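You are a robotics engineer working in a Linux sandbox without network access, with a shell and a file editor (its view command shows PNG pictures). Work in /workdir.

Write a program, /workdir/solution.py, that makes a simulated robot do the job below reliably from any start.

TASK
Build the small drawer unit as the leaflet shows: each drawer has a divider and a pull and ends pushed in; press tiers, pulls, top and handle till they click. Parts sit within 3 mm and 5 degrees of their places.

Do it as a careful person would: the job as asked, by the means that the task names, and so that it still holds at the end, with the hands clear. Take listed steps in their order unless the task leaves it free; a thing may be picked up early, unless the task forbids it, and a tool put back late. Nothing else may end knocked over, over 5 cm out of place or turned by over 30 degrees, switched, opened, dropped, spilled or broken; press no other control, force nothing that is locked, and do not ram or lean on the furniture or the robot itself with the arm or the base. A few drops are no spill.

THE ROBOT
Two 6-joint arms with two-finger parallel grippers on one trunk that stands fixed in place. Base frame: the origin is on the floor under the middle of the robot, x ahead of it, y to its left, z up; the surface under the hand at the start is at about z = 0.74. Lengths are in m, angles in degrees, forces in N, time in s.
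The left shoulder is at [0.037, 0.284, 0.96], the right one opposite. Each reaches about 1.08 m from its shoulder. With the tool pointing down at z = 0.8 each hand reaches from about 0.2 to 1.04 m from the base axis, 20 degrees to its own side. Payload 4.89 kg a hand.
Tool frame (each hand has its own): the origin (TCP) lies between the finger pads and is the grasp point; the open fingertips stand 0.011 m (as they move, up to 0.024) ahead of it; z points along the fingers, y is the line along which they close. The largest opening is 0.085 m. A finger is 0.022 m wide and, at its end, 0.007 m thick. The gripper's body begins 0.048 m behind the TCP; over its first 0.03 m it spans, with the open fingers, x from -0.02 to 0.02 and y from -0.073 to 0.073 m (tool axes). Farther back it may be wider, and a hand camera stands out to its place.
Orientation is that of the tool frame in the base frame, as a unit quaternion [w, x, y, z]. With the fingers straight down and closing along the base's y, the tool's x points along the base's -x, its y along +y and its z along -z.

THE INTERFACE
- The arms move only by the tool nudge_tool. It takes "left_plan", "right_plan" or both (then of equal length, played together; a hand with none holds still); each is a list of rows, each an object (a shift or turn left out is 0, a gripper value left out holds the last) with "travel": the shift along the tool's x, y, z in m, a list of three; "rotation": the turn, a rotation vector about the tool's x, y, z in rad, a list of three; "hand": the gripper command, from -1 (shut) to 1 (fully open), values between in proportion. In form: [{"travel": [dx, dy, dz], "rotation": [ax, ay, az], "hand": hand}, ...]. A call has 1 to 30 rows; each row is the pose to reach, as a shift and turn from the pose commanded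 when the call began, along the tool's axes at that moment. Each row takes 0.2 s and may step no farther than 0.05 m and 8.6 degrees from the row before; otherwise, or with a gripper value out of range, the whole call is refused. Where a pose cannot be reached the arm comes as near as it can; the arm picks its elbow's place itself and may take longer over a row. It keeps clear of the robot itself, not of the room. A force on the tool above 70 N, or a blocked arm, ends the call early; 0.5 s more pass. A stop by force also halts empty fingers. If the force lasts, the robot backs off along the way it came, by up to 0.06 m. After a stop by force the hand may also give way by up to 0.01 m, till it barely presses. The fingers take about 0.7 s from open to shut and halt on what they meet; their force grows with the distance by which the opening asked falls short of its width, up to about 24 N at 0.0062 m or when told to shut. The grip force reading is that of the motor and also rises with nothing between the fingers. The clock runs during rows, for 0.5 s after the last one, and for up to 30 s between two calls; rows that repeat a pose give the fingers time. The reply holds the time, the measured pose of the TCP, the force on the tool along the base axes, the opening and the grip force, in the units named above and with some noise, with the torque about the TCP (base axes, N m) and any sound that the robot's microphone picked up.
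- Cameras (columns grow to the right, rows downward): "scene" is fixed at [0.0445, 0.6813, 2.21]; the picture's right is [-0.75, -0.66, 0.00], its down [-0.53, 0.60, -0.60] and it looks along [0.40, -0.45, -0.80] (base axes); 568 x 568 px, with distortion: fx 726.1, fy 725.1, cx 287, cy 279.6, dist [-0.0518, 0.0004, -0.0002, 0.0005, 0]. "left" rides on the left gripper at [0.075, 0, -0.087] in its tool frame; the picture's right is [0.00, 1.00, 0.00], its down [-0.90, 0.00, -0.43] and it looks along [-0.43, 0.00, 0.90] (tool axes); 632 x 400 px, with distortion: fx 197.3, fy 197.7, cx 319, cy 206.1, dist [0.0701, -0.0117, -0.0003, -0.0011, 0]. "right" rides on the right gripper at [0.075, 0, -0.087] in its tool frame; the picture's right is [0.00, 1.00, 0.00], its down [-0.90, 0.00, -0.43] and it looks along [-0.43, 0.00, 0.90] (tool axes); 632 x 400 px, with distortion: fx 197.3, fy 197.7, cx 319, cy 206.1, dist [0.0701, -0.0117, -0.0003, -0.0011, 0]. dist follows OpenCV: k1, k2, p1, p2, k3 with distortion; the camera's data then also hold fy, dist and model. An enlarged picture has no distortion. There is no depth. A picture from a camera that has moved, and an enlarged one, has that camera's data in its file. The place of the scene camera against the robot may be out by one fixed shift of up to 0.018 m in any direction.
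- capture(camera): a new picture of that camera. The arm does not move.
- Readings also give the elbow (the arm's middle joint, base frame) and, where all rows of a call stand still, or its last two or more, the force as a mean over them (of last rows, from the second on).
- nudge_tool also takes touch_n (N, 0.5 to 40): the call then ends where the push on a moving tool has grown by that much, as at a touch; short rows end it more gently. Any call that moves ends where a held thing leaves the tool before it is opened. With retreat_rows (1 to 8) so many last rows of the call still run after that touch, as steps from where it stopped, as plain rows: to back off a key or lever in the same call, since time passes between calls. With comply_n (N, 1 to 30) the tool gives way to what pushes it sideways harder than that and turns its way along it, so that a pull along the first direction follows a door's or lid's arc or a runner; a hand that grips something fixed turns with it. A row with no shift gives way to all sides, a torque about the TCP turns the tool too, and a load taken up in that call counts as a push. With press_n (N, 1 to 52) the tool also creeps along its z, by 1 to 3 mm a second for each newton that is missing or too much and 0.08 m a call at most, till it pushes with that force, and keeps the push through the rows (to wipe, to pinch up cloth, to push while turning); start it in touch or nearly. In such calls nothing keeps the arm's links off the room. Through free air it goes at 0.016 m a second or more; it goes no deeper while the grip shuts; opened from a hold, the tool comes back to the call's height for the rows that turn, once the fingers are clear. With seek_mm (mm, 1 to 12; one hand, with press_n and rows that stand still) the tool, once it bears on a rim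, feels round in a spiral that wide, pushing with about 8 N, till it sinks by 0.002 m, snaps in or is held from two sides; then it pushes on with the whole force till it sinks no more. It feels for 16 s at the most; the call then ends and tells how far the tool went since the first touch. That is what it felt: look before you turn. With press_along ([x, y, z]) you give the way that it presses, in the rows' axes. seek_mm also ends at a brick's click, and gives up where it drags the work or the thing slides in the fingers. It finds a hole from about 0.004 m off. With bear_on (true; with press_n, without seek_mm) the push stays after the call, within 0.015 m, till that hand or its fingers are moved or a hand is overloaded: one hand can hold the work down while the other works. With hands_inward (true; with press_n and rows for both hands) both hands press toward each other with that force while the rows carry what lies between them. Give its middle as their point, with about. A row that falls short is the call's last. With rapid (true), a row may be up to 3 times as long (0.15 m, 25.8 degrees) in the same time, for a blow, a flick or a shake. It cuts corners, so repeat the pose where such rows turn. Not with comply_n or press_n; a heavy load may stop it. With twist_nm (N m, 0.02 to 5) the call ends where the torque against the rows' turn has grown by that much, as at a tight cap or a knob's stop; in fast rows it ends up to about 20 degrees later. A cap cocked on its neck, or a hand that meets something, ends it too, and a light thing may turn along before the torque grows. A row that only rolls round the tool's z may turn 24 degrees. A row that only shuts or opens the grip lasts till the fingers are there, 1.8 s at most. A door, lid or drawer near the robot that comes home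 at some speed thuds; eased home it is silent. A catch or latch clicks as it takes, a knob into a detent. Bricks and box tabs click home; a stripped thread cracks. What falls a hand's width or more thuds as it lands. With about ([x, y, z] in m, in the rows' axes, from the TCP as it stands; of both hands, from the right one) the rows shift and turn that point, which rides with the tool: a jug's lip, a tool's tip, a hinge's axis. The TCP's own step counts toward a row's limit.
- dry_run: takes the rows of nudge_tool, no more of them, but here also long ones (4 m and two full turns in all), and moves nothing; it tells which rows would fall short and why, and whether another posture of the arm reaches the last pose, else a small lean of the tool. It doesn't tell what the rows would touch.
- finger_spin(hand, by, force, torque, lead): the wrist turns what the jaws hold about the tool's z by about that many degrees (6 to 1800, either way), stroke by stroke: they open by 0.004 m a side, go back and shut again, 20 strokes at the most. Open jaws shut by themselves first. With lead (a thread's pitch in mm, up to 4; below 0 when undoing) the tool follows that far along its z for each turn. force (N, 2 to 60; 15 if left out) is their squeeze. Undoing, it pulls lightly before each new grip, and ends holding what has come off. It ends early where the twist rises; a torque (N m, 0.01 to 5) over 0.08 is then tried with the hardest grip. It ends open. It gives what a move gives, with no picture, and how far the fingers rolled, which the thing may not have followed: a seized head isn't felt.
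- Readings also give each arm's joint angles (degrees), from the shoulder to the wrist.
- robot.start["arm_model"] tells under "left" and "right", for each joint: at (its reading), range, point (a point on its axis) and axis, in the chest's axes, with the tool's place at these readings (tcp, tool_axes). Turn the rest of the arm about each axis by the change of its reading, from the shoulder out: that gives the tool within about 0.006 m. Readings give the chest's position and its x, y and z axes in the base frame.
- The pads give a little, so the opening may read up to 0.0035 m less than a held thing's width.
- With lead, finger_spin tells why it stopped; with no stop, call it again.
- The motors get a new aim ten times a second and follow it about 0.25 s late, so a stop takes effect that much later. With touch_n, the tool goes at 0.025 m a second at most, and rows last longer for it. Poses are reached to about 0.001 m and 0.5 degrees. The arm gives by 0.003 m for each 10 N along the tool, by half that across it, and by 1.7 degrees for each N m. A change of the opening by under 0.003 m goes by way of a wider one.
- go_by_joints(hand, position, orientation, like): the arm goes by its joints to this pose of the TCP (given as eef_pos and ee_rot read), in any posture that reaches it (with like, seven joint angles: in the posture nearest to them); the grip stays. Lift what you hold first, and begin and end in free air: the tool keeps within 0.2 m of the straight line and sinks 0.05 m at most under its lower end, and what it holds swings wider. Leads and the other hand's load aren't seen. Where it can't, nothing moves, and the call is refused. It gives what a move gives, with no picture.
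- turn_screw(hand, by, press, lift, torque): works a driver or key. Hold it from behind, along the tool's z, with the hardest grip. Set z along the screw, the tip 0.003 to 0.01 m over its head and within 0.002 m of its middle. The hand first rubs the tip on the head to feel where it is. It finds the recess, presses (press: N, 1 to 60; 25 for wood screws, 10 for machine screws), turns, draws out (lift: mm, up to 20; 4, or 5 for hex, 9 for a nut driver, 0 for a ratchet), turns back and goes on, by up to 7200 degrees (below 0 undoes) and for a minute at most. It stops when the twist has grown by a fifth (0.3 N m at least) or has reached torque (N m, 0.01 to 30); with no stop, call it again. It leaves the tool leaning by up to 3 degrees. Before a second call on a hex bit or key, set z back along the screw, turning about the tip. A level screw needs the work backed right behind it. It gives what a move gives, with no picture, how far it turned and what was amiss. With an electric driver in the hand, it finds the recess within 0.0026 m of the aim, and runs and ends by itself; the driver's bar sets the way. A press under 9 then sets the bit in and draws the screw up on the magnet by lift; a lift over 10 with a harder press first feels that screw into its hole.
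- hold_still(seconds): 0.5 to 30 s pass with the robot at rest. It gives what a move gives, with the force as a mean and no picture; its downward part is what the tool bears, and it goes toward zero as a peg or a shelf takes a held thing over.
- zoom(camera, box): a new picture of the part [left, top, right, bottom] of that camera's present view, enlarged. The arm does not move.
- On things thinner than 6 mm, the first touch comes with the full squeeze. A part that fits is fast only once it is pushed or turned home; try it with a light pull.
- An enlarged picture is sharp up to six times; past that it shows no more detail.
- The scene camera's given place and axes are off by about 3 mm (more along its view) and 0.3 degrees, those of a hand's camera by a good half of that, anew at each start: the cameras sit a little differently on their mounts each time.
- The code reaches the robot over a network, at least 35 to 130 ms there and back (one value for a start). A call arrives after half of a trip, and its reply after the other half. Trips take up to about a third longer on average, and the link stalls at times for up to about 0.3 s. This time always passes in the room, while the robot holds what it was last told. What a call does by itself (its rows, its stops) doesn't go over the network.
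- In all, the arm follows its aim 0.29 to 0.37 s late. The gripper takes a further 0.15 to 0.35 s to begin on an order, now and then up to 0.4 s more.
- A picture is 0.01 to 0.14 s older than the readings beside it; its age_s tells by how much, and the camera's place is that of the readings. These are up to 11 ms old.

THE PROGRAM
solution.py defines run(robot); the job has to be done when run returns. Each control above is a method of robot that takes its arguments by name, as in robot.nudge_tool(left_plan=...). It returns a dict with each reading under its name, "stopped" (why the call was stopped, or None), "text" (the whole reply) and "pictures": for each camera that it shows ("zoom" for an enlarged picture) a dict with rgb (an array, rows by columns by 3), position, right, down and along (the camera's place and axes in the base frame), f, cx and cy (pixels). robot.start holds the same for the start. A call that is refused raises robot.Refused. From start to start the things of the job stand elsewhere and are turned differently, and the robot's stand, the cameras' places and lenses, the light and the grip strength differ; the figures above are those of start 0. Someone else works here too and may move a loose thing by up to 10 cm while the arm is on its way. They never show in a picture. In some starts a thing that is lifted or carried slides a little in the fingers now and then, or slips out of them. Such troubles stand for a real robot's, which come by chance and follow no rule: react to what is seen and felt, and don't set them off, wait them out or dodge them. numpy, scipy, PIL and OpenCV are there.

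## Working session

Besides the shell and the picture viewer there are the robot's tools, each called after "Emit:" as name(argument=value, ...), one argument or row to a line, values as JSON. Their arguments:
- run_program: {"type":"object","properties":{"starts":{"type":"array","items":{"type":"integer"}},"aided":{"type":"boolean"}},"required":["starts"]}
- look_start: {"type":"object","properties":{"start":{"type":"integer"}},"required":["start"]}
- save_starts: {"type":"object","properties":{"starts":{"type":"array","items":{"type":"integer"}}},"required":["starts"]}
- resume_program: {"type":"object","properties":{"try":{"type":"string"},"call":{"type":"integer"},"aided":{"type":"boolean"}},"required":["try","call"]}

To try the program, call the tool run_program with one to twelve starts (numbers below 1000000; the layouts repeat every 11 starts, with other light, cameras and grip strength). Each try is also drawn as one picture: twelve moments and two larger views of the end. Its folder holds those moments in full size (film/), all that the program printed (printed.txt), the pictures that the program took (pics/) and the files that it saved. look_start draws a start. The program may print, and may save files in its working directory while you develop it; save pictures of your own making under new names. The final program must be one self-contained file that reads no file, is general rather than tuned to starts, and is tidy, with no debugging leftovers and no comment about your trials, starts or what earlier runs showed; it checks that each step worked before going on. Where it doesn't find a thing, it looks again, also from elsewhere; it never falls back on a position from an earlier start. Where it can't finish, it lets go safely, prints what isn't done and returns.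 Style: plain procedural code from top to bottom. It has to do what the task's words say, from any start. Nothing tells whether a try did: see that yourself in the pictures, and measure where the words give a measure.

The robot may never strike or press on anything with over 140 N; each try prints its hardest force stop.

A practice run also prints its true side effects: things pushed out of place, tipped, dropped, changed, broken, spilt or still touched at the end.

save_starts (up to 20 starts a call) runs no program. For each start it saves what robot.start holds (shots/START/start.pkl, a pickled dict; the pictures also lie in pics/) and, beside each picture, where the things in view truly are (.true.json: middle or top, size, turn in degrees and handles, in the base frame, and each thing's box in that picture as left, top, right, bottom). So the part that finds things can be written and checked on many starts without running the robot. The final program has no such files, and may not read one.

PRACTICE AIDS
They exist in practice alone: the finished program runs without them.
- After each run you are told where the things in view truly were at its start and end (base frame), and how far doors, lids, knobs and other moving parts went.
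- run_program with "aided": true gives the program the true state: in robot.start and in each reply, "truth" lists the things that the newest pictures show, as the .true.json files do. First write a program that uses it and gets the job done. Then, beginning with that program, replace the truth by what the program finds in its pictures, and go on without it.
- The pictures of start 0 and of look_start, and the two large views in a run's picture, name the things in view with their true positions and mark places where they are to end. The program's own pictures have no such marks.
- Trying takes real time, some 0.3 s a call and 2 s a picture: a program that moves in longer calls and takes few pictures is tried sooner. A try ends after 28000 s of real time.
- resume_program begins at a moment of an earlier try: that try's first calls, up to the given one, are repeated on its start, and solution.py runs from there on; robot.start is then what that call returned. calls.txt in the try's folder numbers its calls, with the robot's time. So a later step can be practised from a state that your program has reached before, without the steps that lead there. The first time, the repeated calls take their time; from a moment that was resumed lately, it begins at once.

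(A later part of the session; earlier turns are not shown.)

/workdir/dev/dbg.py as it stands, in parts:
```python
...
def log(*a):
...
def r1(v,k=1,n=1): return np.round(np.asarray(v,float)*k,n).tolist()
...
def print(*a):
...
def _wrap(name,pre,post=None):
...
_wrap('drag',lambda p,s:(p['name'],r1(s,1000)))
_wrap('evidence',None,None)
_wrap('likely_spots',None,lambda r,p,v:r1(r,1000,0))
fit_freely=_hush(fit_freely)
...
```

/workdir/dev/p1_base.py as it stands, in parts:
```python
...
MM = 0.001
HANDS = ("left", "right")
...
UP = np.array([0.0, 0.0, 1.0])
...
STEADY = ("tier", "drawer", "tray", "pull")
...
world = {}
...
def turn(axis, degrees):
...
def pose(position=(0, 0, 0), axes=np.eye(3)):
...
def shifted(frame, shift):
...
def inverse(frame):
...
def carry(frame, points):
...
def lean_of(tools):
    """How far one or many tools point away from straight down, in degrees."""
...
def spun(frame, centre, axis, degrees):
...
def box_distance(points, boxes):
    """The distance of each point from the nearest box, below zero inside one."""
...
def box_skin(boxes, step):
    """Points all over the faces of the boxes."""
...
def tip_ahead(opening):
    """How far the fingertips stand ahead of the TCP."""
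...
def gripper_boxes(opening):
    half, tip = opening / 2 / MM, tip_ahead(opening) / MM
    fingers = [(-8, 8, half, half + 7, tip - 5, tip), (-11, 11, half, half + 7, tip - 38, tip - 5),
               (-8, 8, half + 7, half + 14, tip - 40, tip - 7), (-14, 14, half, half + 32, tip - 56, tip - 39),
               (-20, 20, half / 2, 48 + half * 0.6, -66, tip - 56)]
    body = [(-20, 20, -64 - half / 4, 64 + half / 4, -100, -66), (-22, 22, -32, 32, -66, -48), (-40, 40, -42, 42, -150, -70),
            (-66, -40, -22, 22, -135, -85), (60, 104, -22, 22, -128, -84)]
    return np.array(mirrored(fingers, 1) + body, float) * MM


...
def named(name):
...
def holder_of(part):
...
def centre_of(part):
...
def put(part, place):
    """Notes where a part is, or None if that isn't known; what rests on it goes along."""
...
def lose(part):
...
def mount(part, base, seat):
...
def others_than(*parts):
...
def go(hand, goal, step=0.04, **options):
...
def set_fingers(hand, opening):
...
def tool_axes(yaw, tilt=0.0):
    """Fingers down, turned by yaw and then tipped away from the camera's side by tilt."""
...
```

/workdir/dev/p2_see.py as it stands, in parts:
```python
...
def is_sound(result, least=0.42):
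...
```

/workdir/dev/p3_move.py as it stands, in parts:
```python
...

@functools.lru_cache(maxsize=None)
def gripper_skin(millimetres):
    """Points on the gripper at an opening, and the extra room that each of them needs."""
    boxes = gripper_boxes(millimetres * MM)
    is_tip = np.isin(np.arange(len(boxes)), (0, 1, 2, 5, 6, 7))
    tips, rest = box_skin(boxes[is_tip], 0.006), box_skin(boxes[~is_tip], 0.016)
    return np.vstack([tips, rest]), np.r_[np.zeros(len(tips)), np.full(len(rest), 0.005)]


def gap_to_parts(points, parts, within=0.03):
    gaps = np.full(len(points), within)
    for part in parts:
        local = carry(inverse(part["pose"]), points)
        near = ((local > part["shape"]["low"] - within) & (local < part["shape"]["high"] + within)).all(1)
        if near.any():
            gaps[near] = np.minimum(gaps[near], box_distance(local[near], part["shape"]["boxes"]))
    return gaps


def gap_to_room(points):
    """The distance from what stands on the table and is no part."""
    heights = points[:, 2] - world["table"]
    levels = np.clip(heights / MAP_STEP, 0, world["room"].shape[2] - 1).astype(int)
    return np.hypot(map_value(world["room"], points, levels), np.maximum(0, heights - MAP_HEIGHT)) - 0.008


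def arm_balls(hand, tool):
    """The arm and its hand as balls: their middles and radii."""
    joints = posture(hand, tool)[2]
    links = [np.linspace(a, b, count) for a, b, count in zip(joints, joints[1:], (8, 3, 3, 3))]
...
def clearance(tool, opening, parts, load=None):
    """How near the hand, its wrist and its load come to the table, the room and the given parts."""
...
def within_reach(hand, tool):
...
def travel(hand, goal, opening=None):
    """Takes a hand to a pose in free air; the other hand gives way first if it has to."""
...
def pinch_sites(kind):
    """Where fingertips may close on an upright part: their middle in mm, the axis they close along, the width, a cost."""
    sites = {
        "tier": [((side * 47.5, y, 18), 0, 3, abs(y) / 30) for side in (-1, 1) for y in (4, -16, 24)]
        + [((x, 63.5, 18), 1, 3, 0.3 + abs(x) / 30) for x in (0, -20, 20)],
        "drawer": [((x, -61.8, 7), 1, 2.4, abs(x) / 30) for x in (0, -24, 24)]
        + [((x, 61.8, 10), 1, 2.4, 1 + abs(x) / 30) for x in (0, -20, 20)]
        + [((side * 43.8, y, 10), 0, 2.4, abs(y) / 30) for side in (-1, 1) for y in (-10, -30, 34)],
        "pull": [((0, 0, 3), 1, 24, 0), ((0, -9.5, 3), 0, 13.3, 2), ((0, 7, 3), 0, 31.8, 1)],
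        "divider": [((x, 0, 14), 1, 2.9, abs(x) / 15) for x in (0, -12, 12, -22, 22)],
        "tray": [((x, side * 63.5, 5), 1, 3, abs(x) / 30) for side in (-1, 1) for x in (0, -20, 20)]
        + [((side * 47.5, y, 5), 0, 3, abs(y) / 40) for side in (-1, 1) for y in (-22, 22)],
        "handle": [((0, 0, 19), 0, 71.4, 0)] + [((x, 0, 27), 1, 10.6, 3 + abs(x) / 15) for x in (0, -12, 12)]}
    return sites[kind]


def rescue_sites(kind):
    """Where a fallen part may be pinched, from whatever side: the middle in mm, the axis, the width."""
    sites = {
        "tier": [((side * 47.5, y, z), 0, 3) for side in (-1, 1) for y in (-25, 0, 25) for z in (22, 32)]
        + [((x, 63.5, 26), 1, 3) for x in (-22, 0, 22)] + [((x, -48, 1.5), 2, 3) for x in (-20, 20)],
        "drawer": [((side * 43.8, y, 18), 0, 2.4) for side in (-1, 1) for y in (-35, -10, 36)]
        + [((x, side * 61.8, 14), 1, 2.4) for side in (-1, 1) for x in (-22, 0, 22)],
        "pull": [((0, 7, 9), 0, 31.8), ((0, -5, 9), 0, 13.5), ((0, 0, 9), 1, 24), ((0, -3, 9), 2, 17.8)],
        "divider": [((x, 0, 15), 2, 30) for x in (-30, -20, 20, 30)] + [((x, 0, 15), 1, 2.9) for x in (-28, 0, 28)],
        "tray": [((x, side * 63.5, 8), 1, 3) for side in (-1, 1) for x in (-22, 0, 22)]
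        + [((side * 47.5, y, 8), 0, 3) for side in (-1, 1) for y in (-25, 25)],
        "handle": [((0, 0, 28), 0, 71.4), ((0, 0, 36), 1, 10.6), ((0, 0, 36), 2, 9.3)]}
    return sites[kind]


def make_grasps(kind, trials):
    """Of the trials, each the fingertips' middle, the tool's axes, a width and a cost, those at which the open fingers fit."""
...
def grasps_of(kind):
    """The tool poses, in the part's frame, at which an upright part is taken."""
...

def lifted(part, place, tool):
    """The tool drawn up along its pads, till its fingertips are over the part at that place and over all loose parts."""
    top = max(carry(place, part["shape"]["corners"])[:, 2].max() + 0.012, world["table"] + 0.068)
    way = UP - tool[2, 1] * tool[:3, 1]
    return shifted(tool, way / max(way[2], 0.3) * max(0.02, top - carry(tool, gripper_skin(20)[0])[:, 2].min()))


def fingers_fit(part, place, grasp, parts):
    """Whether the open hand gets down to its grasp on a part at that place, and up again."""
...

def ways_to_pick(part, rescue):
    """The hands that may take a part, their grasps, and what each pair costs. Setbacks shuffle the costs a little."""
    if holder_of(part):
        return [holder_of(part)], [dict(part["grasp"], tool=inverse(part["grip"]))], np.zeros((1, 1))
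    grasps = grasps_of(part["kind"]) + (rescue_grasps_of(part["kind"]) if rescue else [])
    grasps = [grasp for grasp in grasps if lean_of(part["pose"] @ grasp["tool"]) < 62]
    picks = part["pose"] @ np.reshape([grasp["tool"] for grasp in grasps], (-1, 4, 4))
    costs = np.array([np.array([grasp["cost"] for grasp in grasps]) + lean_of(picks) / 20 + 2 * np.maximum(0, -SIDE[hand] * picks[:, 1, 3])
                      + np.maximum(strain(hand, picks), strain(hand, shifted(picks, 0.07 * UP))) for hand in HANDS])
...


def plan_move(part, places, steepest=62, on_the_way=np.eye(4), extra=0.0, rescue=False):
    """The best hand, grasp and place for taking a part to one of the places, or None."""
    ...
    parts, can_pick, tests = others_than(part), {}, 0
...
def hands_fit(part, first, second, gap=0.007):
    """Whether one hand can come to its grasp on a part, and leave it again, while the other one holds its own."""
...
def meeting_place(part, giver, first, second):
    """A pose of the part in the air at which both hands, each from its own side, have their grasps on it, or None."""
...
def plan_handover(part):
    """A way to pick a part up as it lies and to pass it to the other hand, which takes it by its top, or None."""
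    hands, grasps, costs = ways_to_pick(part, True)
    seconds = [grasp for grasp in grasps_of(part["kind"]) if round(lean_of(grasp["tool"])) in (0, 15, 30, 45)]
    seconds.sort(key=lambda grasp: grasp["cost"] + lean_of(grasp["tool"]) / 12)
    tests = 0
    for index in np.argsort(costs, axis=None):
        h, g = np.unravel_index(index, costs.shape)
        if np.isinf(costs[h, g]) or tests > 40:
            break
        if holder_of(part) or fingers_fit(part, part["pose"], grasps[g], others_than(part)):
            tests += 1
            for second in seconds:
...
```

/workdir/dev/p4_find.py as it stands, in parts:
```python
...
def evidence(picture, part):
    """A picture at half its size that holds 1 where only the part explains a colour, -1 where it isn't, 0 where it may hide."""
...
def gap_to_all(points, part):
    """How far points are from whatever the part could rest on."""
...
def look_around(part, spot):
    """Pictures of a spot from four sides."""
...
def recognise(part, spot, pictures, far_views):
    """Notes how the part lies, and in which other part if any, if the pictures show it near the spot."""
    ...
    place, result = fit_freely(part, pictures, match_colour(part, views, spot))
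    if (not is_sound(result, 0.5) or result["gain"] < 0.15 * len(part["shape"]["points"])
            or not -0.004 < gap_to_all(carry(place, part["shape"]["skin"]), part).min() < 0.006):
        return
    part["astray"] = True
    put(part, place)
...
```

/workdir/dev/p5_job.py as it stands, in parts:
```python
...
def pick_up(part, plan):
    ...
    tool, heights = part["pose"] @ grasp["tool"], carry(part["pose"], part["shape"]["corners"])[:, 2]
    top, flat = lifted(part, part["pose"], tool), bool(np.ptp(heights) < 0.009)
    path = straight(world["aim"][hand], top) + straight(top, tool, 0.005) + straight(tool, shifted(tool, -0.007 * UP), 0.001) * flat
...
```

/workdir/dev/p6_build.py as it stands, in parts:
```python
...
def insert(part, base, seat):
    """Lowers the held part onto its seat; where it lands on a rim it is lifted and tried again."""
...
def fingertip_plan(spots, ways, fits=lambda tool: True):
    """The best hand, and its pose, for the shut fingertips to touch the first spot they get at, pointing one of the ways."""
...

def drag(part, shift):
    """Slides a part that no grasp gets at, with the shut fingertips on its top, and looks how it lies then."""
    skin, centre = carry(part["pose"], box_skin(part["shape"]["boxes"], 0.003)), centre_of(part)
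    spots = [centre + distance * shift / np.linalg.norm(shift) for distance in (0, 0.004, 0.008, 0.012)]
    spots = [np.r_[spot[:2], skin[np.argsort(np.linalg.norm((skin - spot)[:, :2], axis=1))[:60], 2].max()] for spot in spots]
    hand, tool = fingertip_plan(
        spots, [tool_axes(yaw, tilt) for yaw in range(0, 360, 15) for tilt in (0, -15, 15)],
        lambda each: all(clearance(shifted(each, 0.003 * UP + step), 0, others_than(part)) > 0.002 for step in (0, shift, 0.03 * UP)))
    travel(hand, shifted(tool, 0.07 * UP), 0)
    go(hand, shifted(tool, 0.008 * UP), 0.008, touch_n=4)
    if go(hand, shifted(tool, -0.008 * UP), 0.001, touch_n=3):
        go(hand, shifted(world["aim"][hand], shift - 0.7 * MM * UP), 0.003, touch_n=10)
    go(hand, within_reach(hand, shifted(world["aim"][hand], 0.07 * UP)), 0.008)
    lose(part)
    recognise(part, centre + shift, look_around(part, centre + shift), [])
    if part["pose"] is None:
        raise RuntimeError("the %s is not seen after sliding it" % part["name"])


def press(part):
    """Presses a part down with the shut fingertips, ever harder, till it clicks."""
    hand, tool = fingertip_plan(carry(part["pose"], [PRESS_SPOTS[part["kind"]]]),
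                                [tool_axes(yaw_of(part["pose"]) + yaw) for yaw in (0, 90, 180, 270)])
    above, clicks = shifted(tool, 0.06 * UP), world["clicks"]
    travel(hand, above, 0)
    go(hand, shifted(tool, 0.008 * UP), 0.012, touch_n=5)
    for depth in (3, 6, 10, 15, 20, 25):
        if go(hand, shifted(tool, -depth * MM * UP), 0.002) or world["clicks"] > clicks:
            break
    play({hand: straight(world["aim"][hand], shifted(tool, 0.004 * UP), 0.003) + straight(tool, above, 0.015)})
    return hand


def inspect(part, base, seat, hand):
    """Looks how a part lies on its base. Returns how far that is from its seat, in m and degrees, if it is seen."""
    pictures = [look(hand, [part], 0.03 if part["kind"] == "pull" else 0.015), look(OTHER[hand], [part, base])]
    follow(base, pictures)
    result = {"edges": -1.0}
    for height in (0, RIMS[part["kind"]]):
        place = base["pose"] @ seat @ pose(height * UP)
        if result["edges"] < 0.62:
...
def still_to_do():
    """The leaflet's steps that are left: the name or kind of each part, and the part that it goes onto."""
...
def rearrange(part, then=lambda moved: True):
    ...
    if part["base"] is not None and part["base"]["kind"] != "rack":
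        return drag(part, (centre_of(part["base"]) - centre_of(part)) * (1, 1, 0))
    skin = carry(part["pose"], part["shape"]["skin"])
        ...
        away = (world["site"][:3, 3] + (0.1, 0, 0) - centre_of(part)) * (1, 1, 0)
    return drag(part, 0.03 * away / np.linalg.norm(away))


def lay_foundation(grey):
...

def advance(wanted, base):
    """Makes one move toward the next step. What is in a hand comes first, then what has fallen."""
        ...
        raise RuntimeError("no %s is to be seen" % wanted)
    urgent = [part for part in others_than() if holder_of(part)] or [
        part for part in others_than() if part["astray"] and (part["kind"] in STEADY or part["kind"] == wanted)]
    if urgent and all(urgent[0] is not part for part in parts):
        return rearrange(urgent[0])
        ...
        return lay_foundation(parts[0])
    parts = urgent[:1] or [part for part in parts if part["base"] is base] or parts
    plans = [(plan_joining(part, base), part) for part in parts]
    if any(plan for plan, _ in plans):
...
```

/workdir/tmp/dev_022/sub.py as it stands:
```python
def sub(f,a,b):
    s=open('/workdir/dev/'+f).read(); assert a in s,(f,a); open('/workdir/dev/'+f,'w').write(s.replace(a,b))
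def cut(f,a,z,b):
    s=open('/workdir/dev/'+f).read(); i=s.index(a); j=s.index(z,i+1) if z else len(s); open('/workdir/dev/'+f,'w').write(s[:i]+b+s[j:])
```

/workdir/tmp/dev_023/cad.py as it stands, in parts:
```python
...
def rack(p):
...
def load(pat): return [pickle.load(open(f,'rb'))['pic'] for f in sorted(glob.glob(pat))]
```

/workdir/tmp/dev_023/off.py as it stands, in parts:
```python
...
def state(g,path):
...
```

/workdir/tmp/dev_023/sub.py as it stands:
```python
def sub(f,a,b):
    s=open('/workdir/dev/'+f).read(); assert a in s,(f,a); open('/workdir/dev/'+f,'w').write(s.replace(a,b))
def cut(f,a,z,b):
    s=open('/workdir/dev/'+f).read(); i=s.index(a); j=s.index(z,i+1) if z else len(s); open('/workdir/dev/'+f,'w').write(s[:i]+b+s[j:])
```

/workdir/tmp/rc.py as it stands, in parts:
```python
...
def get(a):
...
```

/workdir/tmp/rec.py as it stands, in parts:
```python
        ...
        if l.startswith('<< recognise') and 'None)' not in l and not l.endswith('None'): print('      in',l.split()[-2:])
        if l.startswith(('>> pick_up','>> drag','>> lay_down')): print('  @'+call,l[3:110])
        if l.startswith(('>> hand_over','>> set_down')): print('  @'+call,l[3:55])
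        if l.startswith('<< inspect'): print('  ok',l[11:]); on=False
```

```bash
cd /workdir && cat > tmp/ed.py <<'E'
import sys; sys.path.insert(0,'dev')
from sub import *
# acceptance
cut('p4_find.py','    if (not is_sound(result, 0.5) or','    part["astray"] = True','''    if (not is_sound(result, 0.52) or not -0.012 < gap_to_all(carry(place, part["shape"]["skin"]), part).min() < 0.006
            or likeness(part, views, place[None, :3, :3], carry(place, [part["shape"]["middle"]])) < 0.7):
        return
    if part["kind"] == "divider" and place[2, 2] < 0:
        place = spun(place, carry(place, part["shape"]["middle"]), place[:3, 0], 180)
''')
# knuckles
sub('p1_base.py','''               (-8, 8, half + 7, half + 14, tip - 40, tip - 7), (-14, 14, half, half + 32, tip - 56, tip - 39),
''','''               (-8, 8, half + 7, half + 14, tip - 40, tip - 7), (-16, 16, half, half + 15, tip - 56, tip - 39),
               (-14, 14, half + 15, half + 32, tip - 56, tip - 45),
''')
cut('p3_move.py','    is_tip = np.isin','def gap_to_parts','''    layers = [(boxes[boxes[:, 5] > tip - 0.01], 0.006, 0.0), (boxes[abs(boxes[:, 5] - tip + 0.04) < 0.01], 0.008, 0.0025),
              (boxes[boxes[:, 5] < tip - 0.05], 0.016, 0.005)]
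    skins = [box_skin(some, step) for some, step, _ in layers]
    return np.vstack(skins), np.repeat([extra for _, _, extra in layers], [len(skin) for skin in skins])


''')
sub('p3_move.py','    boxes = gripper_boxes(millimetres * MM)\n','    boxes, tip = gripper_boxes(millimetres * MM), tip_ahead(millimetres * MM)\n')
# sites
sub('p3_move.py','''    sites = {
        "tier": [((side * 47.5, y, z), 0, 3) for side in (-1, 1) for y in (-25, 0, 25) for z in (22, 32)]
''','''    posts = [((x, y, 8), 1, 12) for x in (-62.5, 62.5) for y in (-59, 59)]
    sites = {
        "tier": posts + [((side * 47.5, y, z), 0, 3) for side in (-1, 1) for y in (-25, 0, 25) for z in (22, 32)]
''')
sub('p3_move.py','''"tray": [((x, side * 63.5, 8), 1, 3)''','''"tray": posts + [((x, side * 63.5, 8), 1, 3)''')
sub('p3_move.py','for x in (-30, -20, 20, 30)]','for x in (-30, -20, -10, 10, 20, 30)]')
cut('p3_move.py','@functools.lru_cache(maxsize=None)\ndef rescue_grasps_of','def lifted(','''@functools.lru_cache(maxsize=None)
def rescue_grasps_of(kind, flat):
    """Grasps on a fallen part. One that lies flat is aimed at higher up, since the fingertips then feel their way down."""
    trials = []
    for (point, axis, width), side, angle in itertools.product(rescue_sites(kind), (-1, 1), range(0, 360, 15)):
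        across = side * np.eye(3)[axis]
        along = turn(across, angle) @ np.roll(across, 1)
        axes = np.c_[np.cross(across, along), across, along]
        trials += [(point + depth * along, axes, width, 2 - depth / 3) for depth in (-1.5, 2, 5)[not flat:]]
    return make_grasps(kind, trials)


def loose_grasps_on(part):
    """Grasps round the whole of a part from any side, which can only serve to shift it."""
    shape, trials = part["shape"], []
    for yaw, tilt, aside in itertools.product(range(0, 360, 15), range(-40, 41, 20), (-8, 0, 8)):
        axes = part["pose"][:3, :3].T @ tool_axes(yaw, tilt)
        across = (shape["skin"] - shape["middle"]) / MM @ axes[:, 1]
        if np.ptp(across) < 70:
            tip = shape["middle"] / MM + axes @ (aside, (across.min() + across.max()) / 2, 1)
            trials.append((tip, axes, np.ptp(across) - 3, abs(aside) / 8))
    return make_grasps(part["kind"], trials)


def lies_flat(part):
    return bool(np.ptp(carry(part["pose"], part["shape"]["corners"])[:, 2]) < 0.009)


''')
cut('p3_move.py','def ways_to_pick(','    grasps = [grasp for grasp in grasps if lean_of','''def ways_to_pick(part, rescue, grasps=None):
    """The hands that may take a part, their grasps, and what each pair costs. Setbacks shuffle the costs a little."""
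    if holder_of(part):
        return [holder_of(part)], [dict(part["grasp"], tool=inverse(part["grip"]))], np.zeros((1, 1))
    if grasps is None:
        grasps = grasps_of(part["kind"]) + (rescue_grasps_of(part["kind"], lies_flat(part)) if rescue else [])
''')
sub('p3_move.py','''def plan_move(part,''','''def picks_of(part, grasps=None):
    """The hands and grasps, the best first, at which the fingers get at a part however it lies."""
    hands, grasps, costs = ways_to_pick(part, True, grasps)
    for h, g in zip(*np.unravel_index(np.argsort(costs, axis=None), costs.shape)):
        if np.isfinite(costs[h, g]) and (holder_of(part) or fingers_fit(part, part["pose"], grasps[g], others_than(part))):
            yield hands[h], grasps[g]


def plan_move(part,''')
cut('p3_move.py','    hands, grasps, costs = ways_to_pick(part, True)\n    seconds',None,'''    seconds = [grasp for grasp in grasps_of(part["kind"]) if round(lean_of(grasp["tool"])) in (0, 15, 30, 45)]
    seconds.sort(key=lambda grasp: grasp["cost"] + lean_of(grasp["tool"]) / 12)
    for (hand, first), second in itertools.product(itertools.islice(picks_of(part), 40), seconds):
        if -0.8 < second["tool"][:3, 2] @ first["tool"][:3, 2] < 0.6 and hands_fit(part, first, second):
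            place = meeting_place(part, hand, first, second)
            if place is not None:
                return {"hand": hand, "grasp": first, "place": place, "second": second}
    return None
''')
sub('p5_job.py','top, flat = lifted(part, part["pose"], tool), bool(np.ptp(heights) < 0.009)','top, flat = lifted(part, part["pose"], tool), lies_flat(part)')
cut('p6_build.py','def drag(','def press(','''def drag(part, shift):
    """Slides a part along with the shut fingertips on its top."""
    skin, centre = carry(part["pose"], box_skin(part["shape"]["boxes"], 0.003)), centre_of(part)
    spots = [centre + distance * shift / np.linalg.norm(shift) for distance in (0, 0.004, 0.008, 0.012)]
    spots = [np.r_[spot[:2], skin[np.argsort(np.linalg.norm((skin - spot)[:, :2], axis=1))[:60], 2].max()] for spot in spots]
    hand, tool = fingertip_plan(
        spots, [tool_axes(yaw, tilt) for yaw in range(0, 360, 15) for tilt in (0, -15, 15)],
        lambda each: all(clearance(shifted(each, 0.003 * UP + step), 0, others_than(part)) > 0.002 for step in (0, shift, 0.03 * UP)))
    travel(hand, shifted(tool, 0.07 * UP), 0)
    go(hand, shifted(tool, 0.008 * UP), 0.008, touch_n=4)
    if go(hand, shifted(tool, -0.008 * UP), 0.001, touch_n=3):
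        go(hand, shifted(world["aim"][hand], shift - 0.7 * MM * UP), 0.003, touch_n=10)
    go(hand, within_reach(hand, shifted(world["aim"][hand], 0.07 * UP)), 0.008)


def tug(part, shift, hand, grasp):
    """Shifts a part in a loose grasp."""
    tool = part["pose"] @ grasp["tool"]
    travel(hand, lifted(part, part["pose"], tool), grasp["opening"])
    go(hand, tool, 0.005, touch_n=4)
    set_fingers(hand, 0)
    go(hand, shifted(world["aim"][hand], shift + 2 * MM * UP), 0.004, touch_n=6)
    set_fingers(hand, grasp["opening"])
    go(hand, within_reach(hand, lifted(part, part["pose"], world["aim"][hand])), 0.008, touch_n=10)


def dislodge(part, shift):
    """Shifts a part that no proper grasp gets at, and looks how it lies then."""
    spot = centre_of(part) + shift
    pick = next(picks_of(part, [] if lies_flat(part) else loose_grasps_on(part)), None)
    if pick:
        tug(part, shift, *pick)
    else:
        drag(part, shift)
    lose(part)
    recognise(part, spot, look_around(part, spot), [])
    if part["pose"] is None:
        raise RuntimeError("the %s is not seen after shifting it" % part["name"])


''')
sub('p6_build.py','return drag(part,','return dislodge(part,')
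sub('p6_build.py','0.03 * away / np.linalg.norm(away))\n\n','0.04 * away / np.linalg.norm(away))\n\n')
cut('p6_build.py','''    urgent = [part for part in others_than() if holder_of''','    if urgent and all(','''    urgent = [part for part in others_than() if holder_of(part)] or [
        part for part in others_than() if part["astray"] and (part["kind"] in STEADY or part["kind"] == wanted and is_entangled(part))]
''')
sub('p6_build.py','''    parts = urgent[:1] or [part for part in parts if part["base"] is base] or parts
''','''    parts = urgent[:1] or [part for part in parts if part["base"] is base] or sorted(parts, key=lambda part: not part["astray"])
''')
sub('p6_build.py','''def advance(''','''def is_entangled(part):
    """Whether a part lies in, on or against one that isn't kept in the rack."""
    others = [other for other in others_than(part) if other["kind"] in STEADY]
    return gap_to_parts(carry(part["pose"], part["shape"]["skin"]), others).min() < 0.005


def advance(''')
sub('dbg.py',"_wrap('evidence',None,None)","_wrap('tug',lambda p,s,h,gr:(p['name'],r1(s,1000),h,round(gr['width']*1000)))")
sub('dbg.py',"_wrap('likely_spots'","""_lk=likeness
def likeness(p,v,a,m):
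    r=_lk(p,v,a,m)
    if len(a)==1: log('<< fit_freely  likeness %.2f'%r[0])
    return r
_wrap('likely_spots'""")
E
python tmp/ed.py; sed -i "s/'>> pick_up','>> drag'/'>> pick_up','>> tug','>> drag'/" tmp/rec.py
cat > tmp/t8.py <<'E'
# what does the program plan after a recorded find?
import sys; sys.path.insert(0,'tmp')
from rc import *
class Stop(Exception): pass
def stop(name,f):
    def h(*a,**k): print('   ',name,f(*a)); raise Stop
    g[name]=h
def gi(p,gr): return 'lean %.0f w %.1f'%(lean_of(p['pose']@gr['tool']),1000*gr['width']),np.round(1000*gr['tool'][:3,3])
stop('set_down',lambda p,pl:(p['name'],gi(p,pl['grasp'])))
stop('join',lambda p,b,pl:(p['name'],gi(p,pl['grasp'])))
stop('hand_over',lambda p,pl:(p['name'],gi(p,pl['grasp']),np.round(1000*pl['second']['tool'][:3,3])))
stop('tug',lambda p,s,h,gr:(p['name'],np.round(s*1000),gi(p,gr)))
stop('travel',lambda h,T,*a:('drag',h,np.round(1000*T[:3,3])))
try: cache=pickle.load(open('tmp/found.pkl','rb'))
except Exception: cache={}
for a in sys.argv[1:]:
    part,far,close,spot,true,was=get(a)
    if a not in cache:
        recognise(part,spot,close,[evidence(p,part) for p in far]); cache[a]=(part['pose'],part['base'] and part['base']['name']); pickle.dump(cache,open('tmp/found.pkl','wb'))
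    T,b=cache[a]; print(a,part['name'],None if T is None else np.round(T[2,:3],2),b)
    if T is None: continue
    part['astray']=True; put(part,T)
    if b: mount(part,named(b),inverse(named(b)['pose'])@T)
    st=next(s for s in still_to_do() if s[0] in(part['name'],part['kind']) and s[1] is not None and s[1]['placed']); t=time.time()
    try: advance(*st)
    except Stop: pass
    except RuntimeError as e: print('    ERR',e)
    print('    %.0fs'%(time.time()-t),flush=True)
E
python tmp/t8.py 024_start2:{82,111,295,431,638,684} 024_start5:{99,147,185,213,551} 024_start7:{155,219} 024_start8:{145,159,187,309,365,461}
```

```text
024_start2:82 pull 1 [0.82 0.58 0.01] None
    tug ('pull 1', array([-10., -39.,  -0.]), ('lean 0 w 24.1', array([18., 14., 10.])))
    7s
024_start2:111 pull 1 [0.81 0.58 0.  ] None
    tug ('pull 1', array([-12., -38.,  -0.]), ('lean 0 w 16.2', array([19., 14.,  9.])))
    7s
024_start2:295 divider 2 [-0.   -0.01  1.  ] None
    join ('divider 2', ('lean 1 w 2.9', array([ 0.,  0., 38.])))
    0s
024_start2:431 divider 3 [0.   0.01 1.  ] None
    join ('divider 3', ('lean 10 w 2.9', array([-4.,  0., 39.])))
    0s
024_start2:638 top tray [ 0.08 -0.07  0.99] drawer 2
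    join ('top tray', ('lean 6 w 3.0', array([ 0., 64., 29.])))
    1s
024_start2:684 top tray [-0.  0. -1.] None
    hand_over ('top tray', ('lean 15 w 12.0', array([ 68., -59., -14.])), array([ 12., -64.,  30.]))
    8s
024_start5:99 divider 3 [ 0.42 -0.04  0.91] drawer 2
    join ('divider 3', ('lean 5 w 2.9', array([ 8.,  0., 40.])))
    0s
024_start5:147 divider 3 [-0.  1.  0.] drawer 2
    set_down ('yellow tier', ('lean 0 w 3.0', array([48.,  4., 42.])))
    7s
024_start5:185 divider 3 [ 0.   -1.    0.04] drawer 2
    hand_over ('divider 3', ('lean 2 w 30.0', array([-10., -25.,  15.])), array([28.,  0., 40.]))
    3s
024_start5:213 divider 3 [ 0. -1.  0.] drawer 2
    hand_over ('divider 3', ('lean 0 w 30.0', array([ 10., -25.,  15.])), array([-28.,   0.,  40.]))
    3s
024_start5:551 divider 2 [0.   1.   0.01] None
    travel ('drag', 'left', array([861., 247., 852.]))
    2s
024_start7:155 divider 1 [ 0.53 -0.85  0.  ] None
    hand_over ('divider 1', ('lean 2 w 30.0', array([ 19., -16.,  15.])), array([-22.,   0.,  38.]))
    1s
024_start7:219 divider 1 [-0.39 -0.92  0.01] drawer 1
    travel ('drag', 'left', array([773.,  14., 863.]))
    5s
024_start8:145 divider 1 [-0.    1.    0.01] drawer 1
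    hand_over ('divider 1', ('lean 1 w 30.0', array([-10.,  25.,  15.])), array([28.,  0., 40.]))
    3s
024_start8:159 divider 1 [-0. -1.  0.] drawer 1
    hand_over ('divider 1', ('lean 0 w 30.0', array([-10., -25.,  15.])), array([28.,  0., 40.]))
    3s
024_start8:187 divider 1 [-0.    1.    0.05] drawer 1
    hand_over ('divider 1', ('lean 3 w 30.0', array([-10.,  25.,  15.])), array([28.,  0., 40.]))
    4s
024_start8:309 pull 3 [0.01 1.   0.01] None
    tug ('pull 3', array([-12., -38.,  -0.]), ('lean 20 w 30.6', array([-6., 22.,  5.])))
    6s
024_start8:365 pull 3 [ 0.06  1.   -0.  ] None
    tug ('pull 3', array([-13., -38.,  -0.]), ('lean 20 w 30.4', array([-5., 22.,  5.])))
    5s
024_start8:461 divider 2 [0.12 0.95 0.3 ] None
    hand_over ('divider 2', ('lean 19 w 30.0', array([30., 21., 15.])), array([-22.,   0.,  38.]))
    3s
```

```bash
cd /workdir && cat > tmp/ed.py <<'E'
import sys; sys.path.insert(0,'dev')
from sub import *
sub('p3_move.py','''"divider": [((x, 0, 14), 1, 2.9, abs(x) / 15) for x in (0, -12, 12, -22, 22)],''','''"divider": [((x, 0, 14), 1, 2.9, abs(x) / 15) for x in (0, -12, 12, -22, 22)] + [((0, 0, 21), 1, 2.9, 3)],''')
E
python tmp/ed.py
cat > tmp/t9.py <<'E'
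# synthetic falls into the placed drawer / tray
import sys; sys.path.insert(0,'tmp')
from rc import *
class Stop(Exception): pass
def stop(name,f):
    def h(*a,**k): raise Stop(name+' '+str(f(*a)))
    g[name]=h
def gi(p,gr): return '%s lean %.0f w %.1f'%(p['name'],lean_of(p['pose']@gr['tool']),1000*gr['width'])
stop('set_down',lambda p,pl:gi(p,pl['grasp'])); stop('join',lambda p,b,pl:gi(p,pl['grasp'])); stop('hand_over',lambda p,pl:gi(p,pl['grasp']))
stop('tug',lambda p,s,h,gr:gi(p,gr)); stop('travel',lambda h,T,*a:'drag')
kind=sys.argv[1]; rng=np.random.default_rng(int(sys.argv[2])); 
f,box={'divider':('runs/024_start8/state_145.pkl','drawer 1'),'pull':('runs/024_start7/state_063.pkl',None),'handle':('runs/024_start7/state_683.pkl','top tray')}[kind]
for k in range(int(sys.argv[3])):
    if not glob.glob(f): print(sorted(glob.glob(f[:16]+'/state*'))); break
    state(g,f); world['held']=dict.fromkeys(HANDS); world['setbacks']=0
    base=named(box) if box else next(p for p in world['parts'] if p['kind']=='drawer' and p['placed'])
    part=next(p for p in world['parts'] if p['kind']==kind and not p['placed']); S=part['shape']
    while True:
        lie=[(UP,0),((1,0,0),90),((1,0,0),180),((1,0,0),270),((0,1,0),90)][rng.integers(5) if kind=='pull' else 1]; yaw=rng.uniform(0,180)
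        R=turn(UP,yaw)@turn(*lie); xy=rng.uniform(-1,1,2)*(.04,.055)*(rng.random()<.7)
        L=pose(np.r_[xy,0]-R@S['middle'],R); L[2,3]+=(.0025 if kind!='handle' else .0031)-carry(L,S['corners'])[:,2].min(); sk=carry(L,box_skin(S['boxes'],.003))
        if box_distance(sk,base['shape']['boxes']).min()>0 and (abs(sk[:,:2])<base['shape']['high'][:2]).all(): break
    part['astray']=True; mount(part,base,L); t=time.time()
    for p in world['parts']:
        if p['kind']==kind and p is not part and not p['placed']: p['pose']=None
    try: advance(kind if kind!='handle' else 'handle',base)
    except (Stop,RuntimeError) as e: print(np.round(xy*1000),'yaw %3.0f'%yaw,lie,e,'%.0fs'%(time.time()-t),flush=True)
E
export OMP_NUM_THREADS=1 OPENBLAS_NUM_THREADS=1; python tmp/t8.py 024_start5:551; (python tmp/t9.py divider 0 24 > tmp/o1.txt 2>&1 & (python tmp/t9.py pull 0 14;python tmp/t9.py handle 0 8) > tmp/o2.txt 2>&1; wait); cat tmp/o1.txt tmp/o2.txt
```

```text
024_start5:551 divider 2 [0.   1.   0.01] None
    travel ('drag', 'left', array([861., 247., 852.]))
    4s
[-0.  0.] yaw 111 ((1, 0, 0), 90) hand_over divider 1 lean 0 w 30.0 4s
[-14.  10.] yaw 103 ((1, 0, 0), 90) travel drag 4s
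[ 0. -0.] yaw  54 ((1, 0, 0), 90) hand_over divider 1 lean 0 w 30.0 3s
[-0.  0.] yaw  66 ((1, 0, 0), 90) hand_over divider 1 lean 0 w 30.0 2s
[-0.  0.] yaw 136 ((1, 0, 0), 90) hand_over divider 1 lean 0 w 30.0 3s
[0. 0.] yaw  75 ((1, 0, 0), 90) hand_over divider 1 lean 0 w 30.0 2s
[-0.  0.] yaw  86 ((1, 0, 0), 90) hand_over divider 1 lean 0 w 30.0 3s
[ 0. -0.] yaw  48 ((1, 0, 0), 90) hand_over divider 1 lean 0 w 30.0 4s
[ 0. -0.] yaw  73 ((1, 0, 0), 90) hand_over divider 1 lean 0 w 30.0 2s
[-0. -0.] yaw  69 ((1, 0, 0), 90) hand_over divider 1 lean 0 w 30.0 2s
[-0.  0.] yaw  57 ((1, 0, 0), 90) hand_over divider 1 lean 0 w 30.0 2s
[0. 0.] yaw 120 ((1, 0, 0), 90) hand_over divider 1 lean 0 w 30.0 2s
[-0. -0.] yaw 129 ((1, 0, 0), 90) hand_over divider 1 lean 0 w 30.0 3s
[-7.  5.] yaw  65 ((1, 0, 0), 90) hand_over divider 1 lean 0 w 30.0 2s
[-0.  0.] yaw  73 ((1, 0, 0), 90) hand_over divider 1 lean 0 w 30.0 2s
[-6. -8.] yaw  86 ((1, 0, 0), 90) travel drag 5s
[0. 0.] yaw 102 ((1, 0, 0), 90) hand_over divider 1 lean 0 w 30.0 2s
[-0. -0.] yaw 131 ((1, 0, 0), 90) hand_over divider 1 lean 0 w 30.0 3s
[-0. -0.] yaw  92 ((1, 0, 0), 90) hand_over divider 1 lean 0 w 30.0 2s
[ 0. -0.] yaw  58 ((1, 0, 0), 90) hand_over divider 1 lean 0 w 30.0 3s
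[0. 0.] yaw 104 ((1, 0, 0), 90) hand_over divider 1 lean 0 w 30.0 3s
[-0.  0.] yaw  46 ((1, 0, 0), 90) hand_over divider 1 lean 0 w 30.0 4s
[-0. -0.] yaw  99 ((1, 0, 0), 90) hand_over divider 1 lean 0 w 30.0 3s
[6. 3.] yaw  65 ((1, 0, 0), 90) hand_over divider 1 lean 0 w 30.0 3s
[-0. -0.] yaw  49 ((0, 1, 0), 90) tug pull 1 lean 0 w 25.8 15s
[ 9. 25.] yaw 164 ((1, 0, 0), 270) set_down pull 1 lean 45 w 13.3 4s
[-26.  40.] yaw 131 ((0, 1, 0), 90) travel drag 10s
[ 0. -0.] yaw 116 ((1, 0, 0), 90) set_down pull 1 lean 30 w 31.8 7s
[12. 21.] yaw 123 ((0, 1, 0), 90) tug pull 1 lean 0 w 20.6 8s
[18.  3.] yaw  24 ((0, 1, 0), 90) tug pull 1 lean 0 w 22.2 12s
[  8. -18.] yaw  58 ((1, 0, 0), 180) hand_over pull 1 lean 0 w 24.0 7s
[ 0. -0.] yaw  41 ((1, 0, 0), 90) hand_over pull 1 lean 0 w 31.8 9s
[-21.  41.] yaw 142 ((0, 1, 0), 90) travel drag 14s
[-4. 33.] yaw  27 ((1, 0, 0), 270) hand_over pull 1 lean 0 w 31.8 7s
[ -8. -33.] yaw   9 ((1, 0, 0), 90) tug pull 1 lean 0 w 33.0 7s
[ 0. -0.] yaw  54 ((1, 0, 0), 270) set_down pull 1 lean 30 w 13.3 12s
[-0.  0.] yaw  66 ((1, 0, 0), 180) hand_over pull 1 lean 0 w 24.0 5s
[-0. -8.] yaw 172 ((1, 0, 0), 180) hand_over pull 1 lean 0 w 24.0 5s
[-0.  0.] yaw 111 ((1, 0, 0), 90) hand_over handle lean 0 w 71.4 2s
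[-14.  10.] yaw 103 ((1, 0, 0), 90) hand_over handle lean 0 w 9.3 1s
[-0.  0.] yaw  66 ((1, 0, 0), 90) hand_over handle lean 0 w 71.4 1s
[0. 0.] yaw  75 ((1, 0, 0), 90) hand_over handle lean 0 w 71.4 1s
[-0.  0.] yaw  86 ((1, 0, 0), 90) hand_over handle lean 0 w 71.4 1s
[  5. -23.] yaw 146 ((1, 0, 0), 90) tug handle lean 0 w 42.2 1s
[ 0. -0.] yaw  73 ((1, 0, 0), 90) hand_over handle lean 0 w 71.4 1s
[-0. -0.] yaw  69 ((1, 0, 0), 90) hand_over handle lean 0 w 71.4 1s
```

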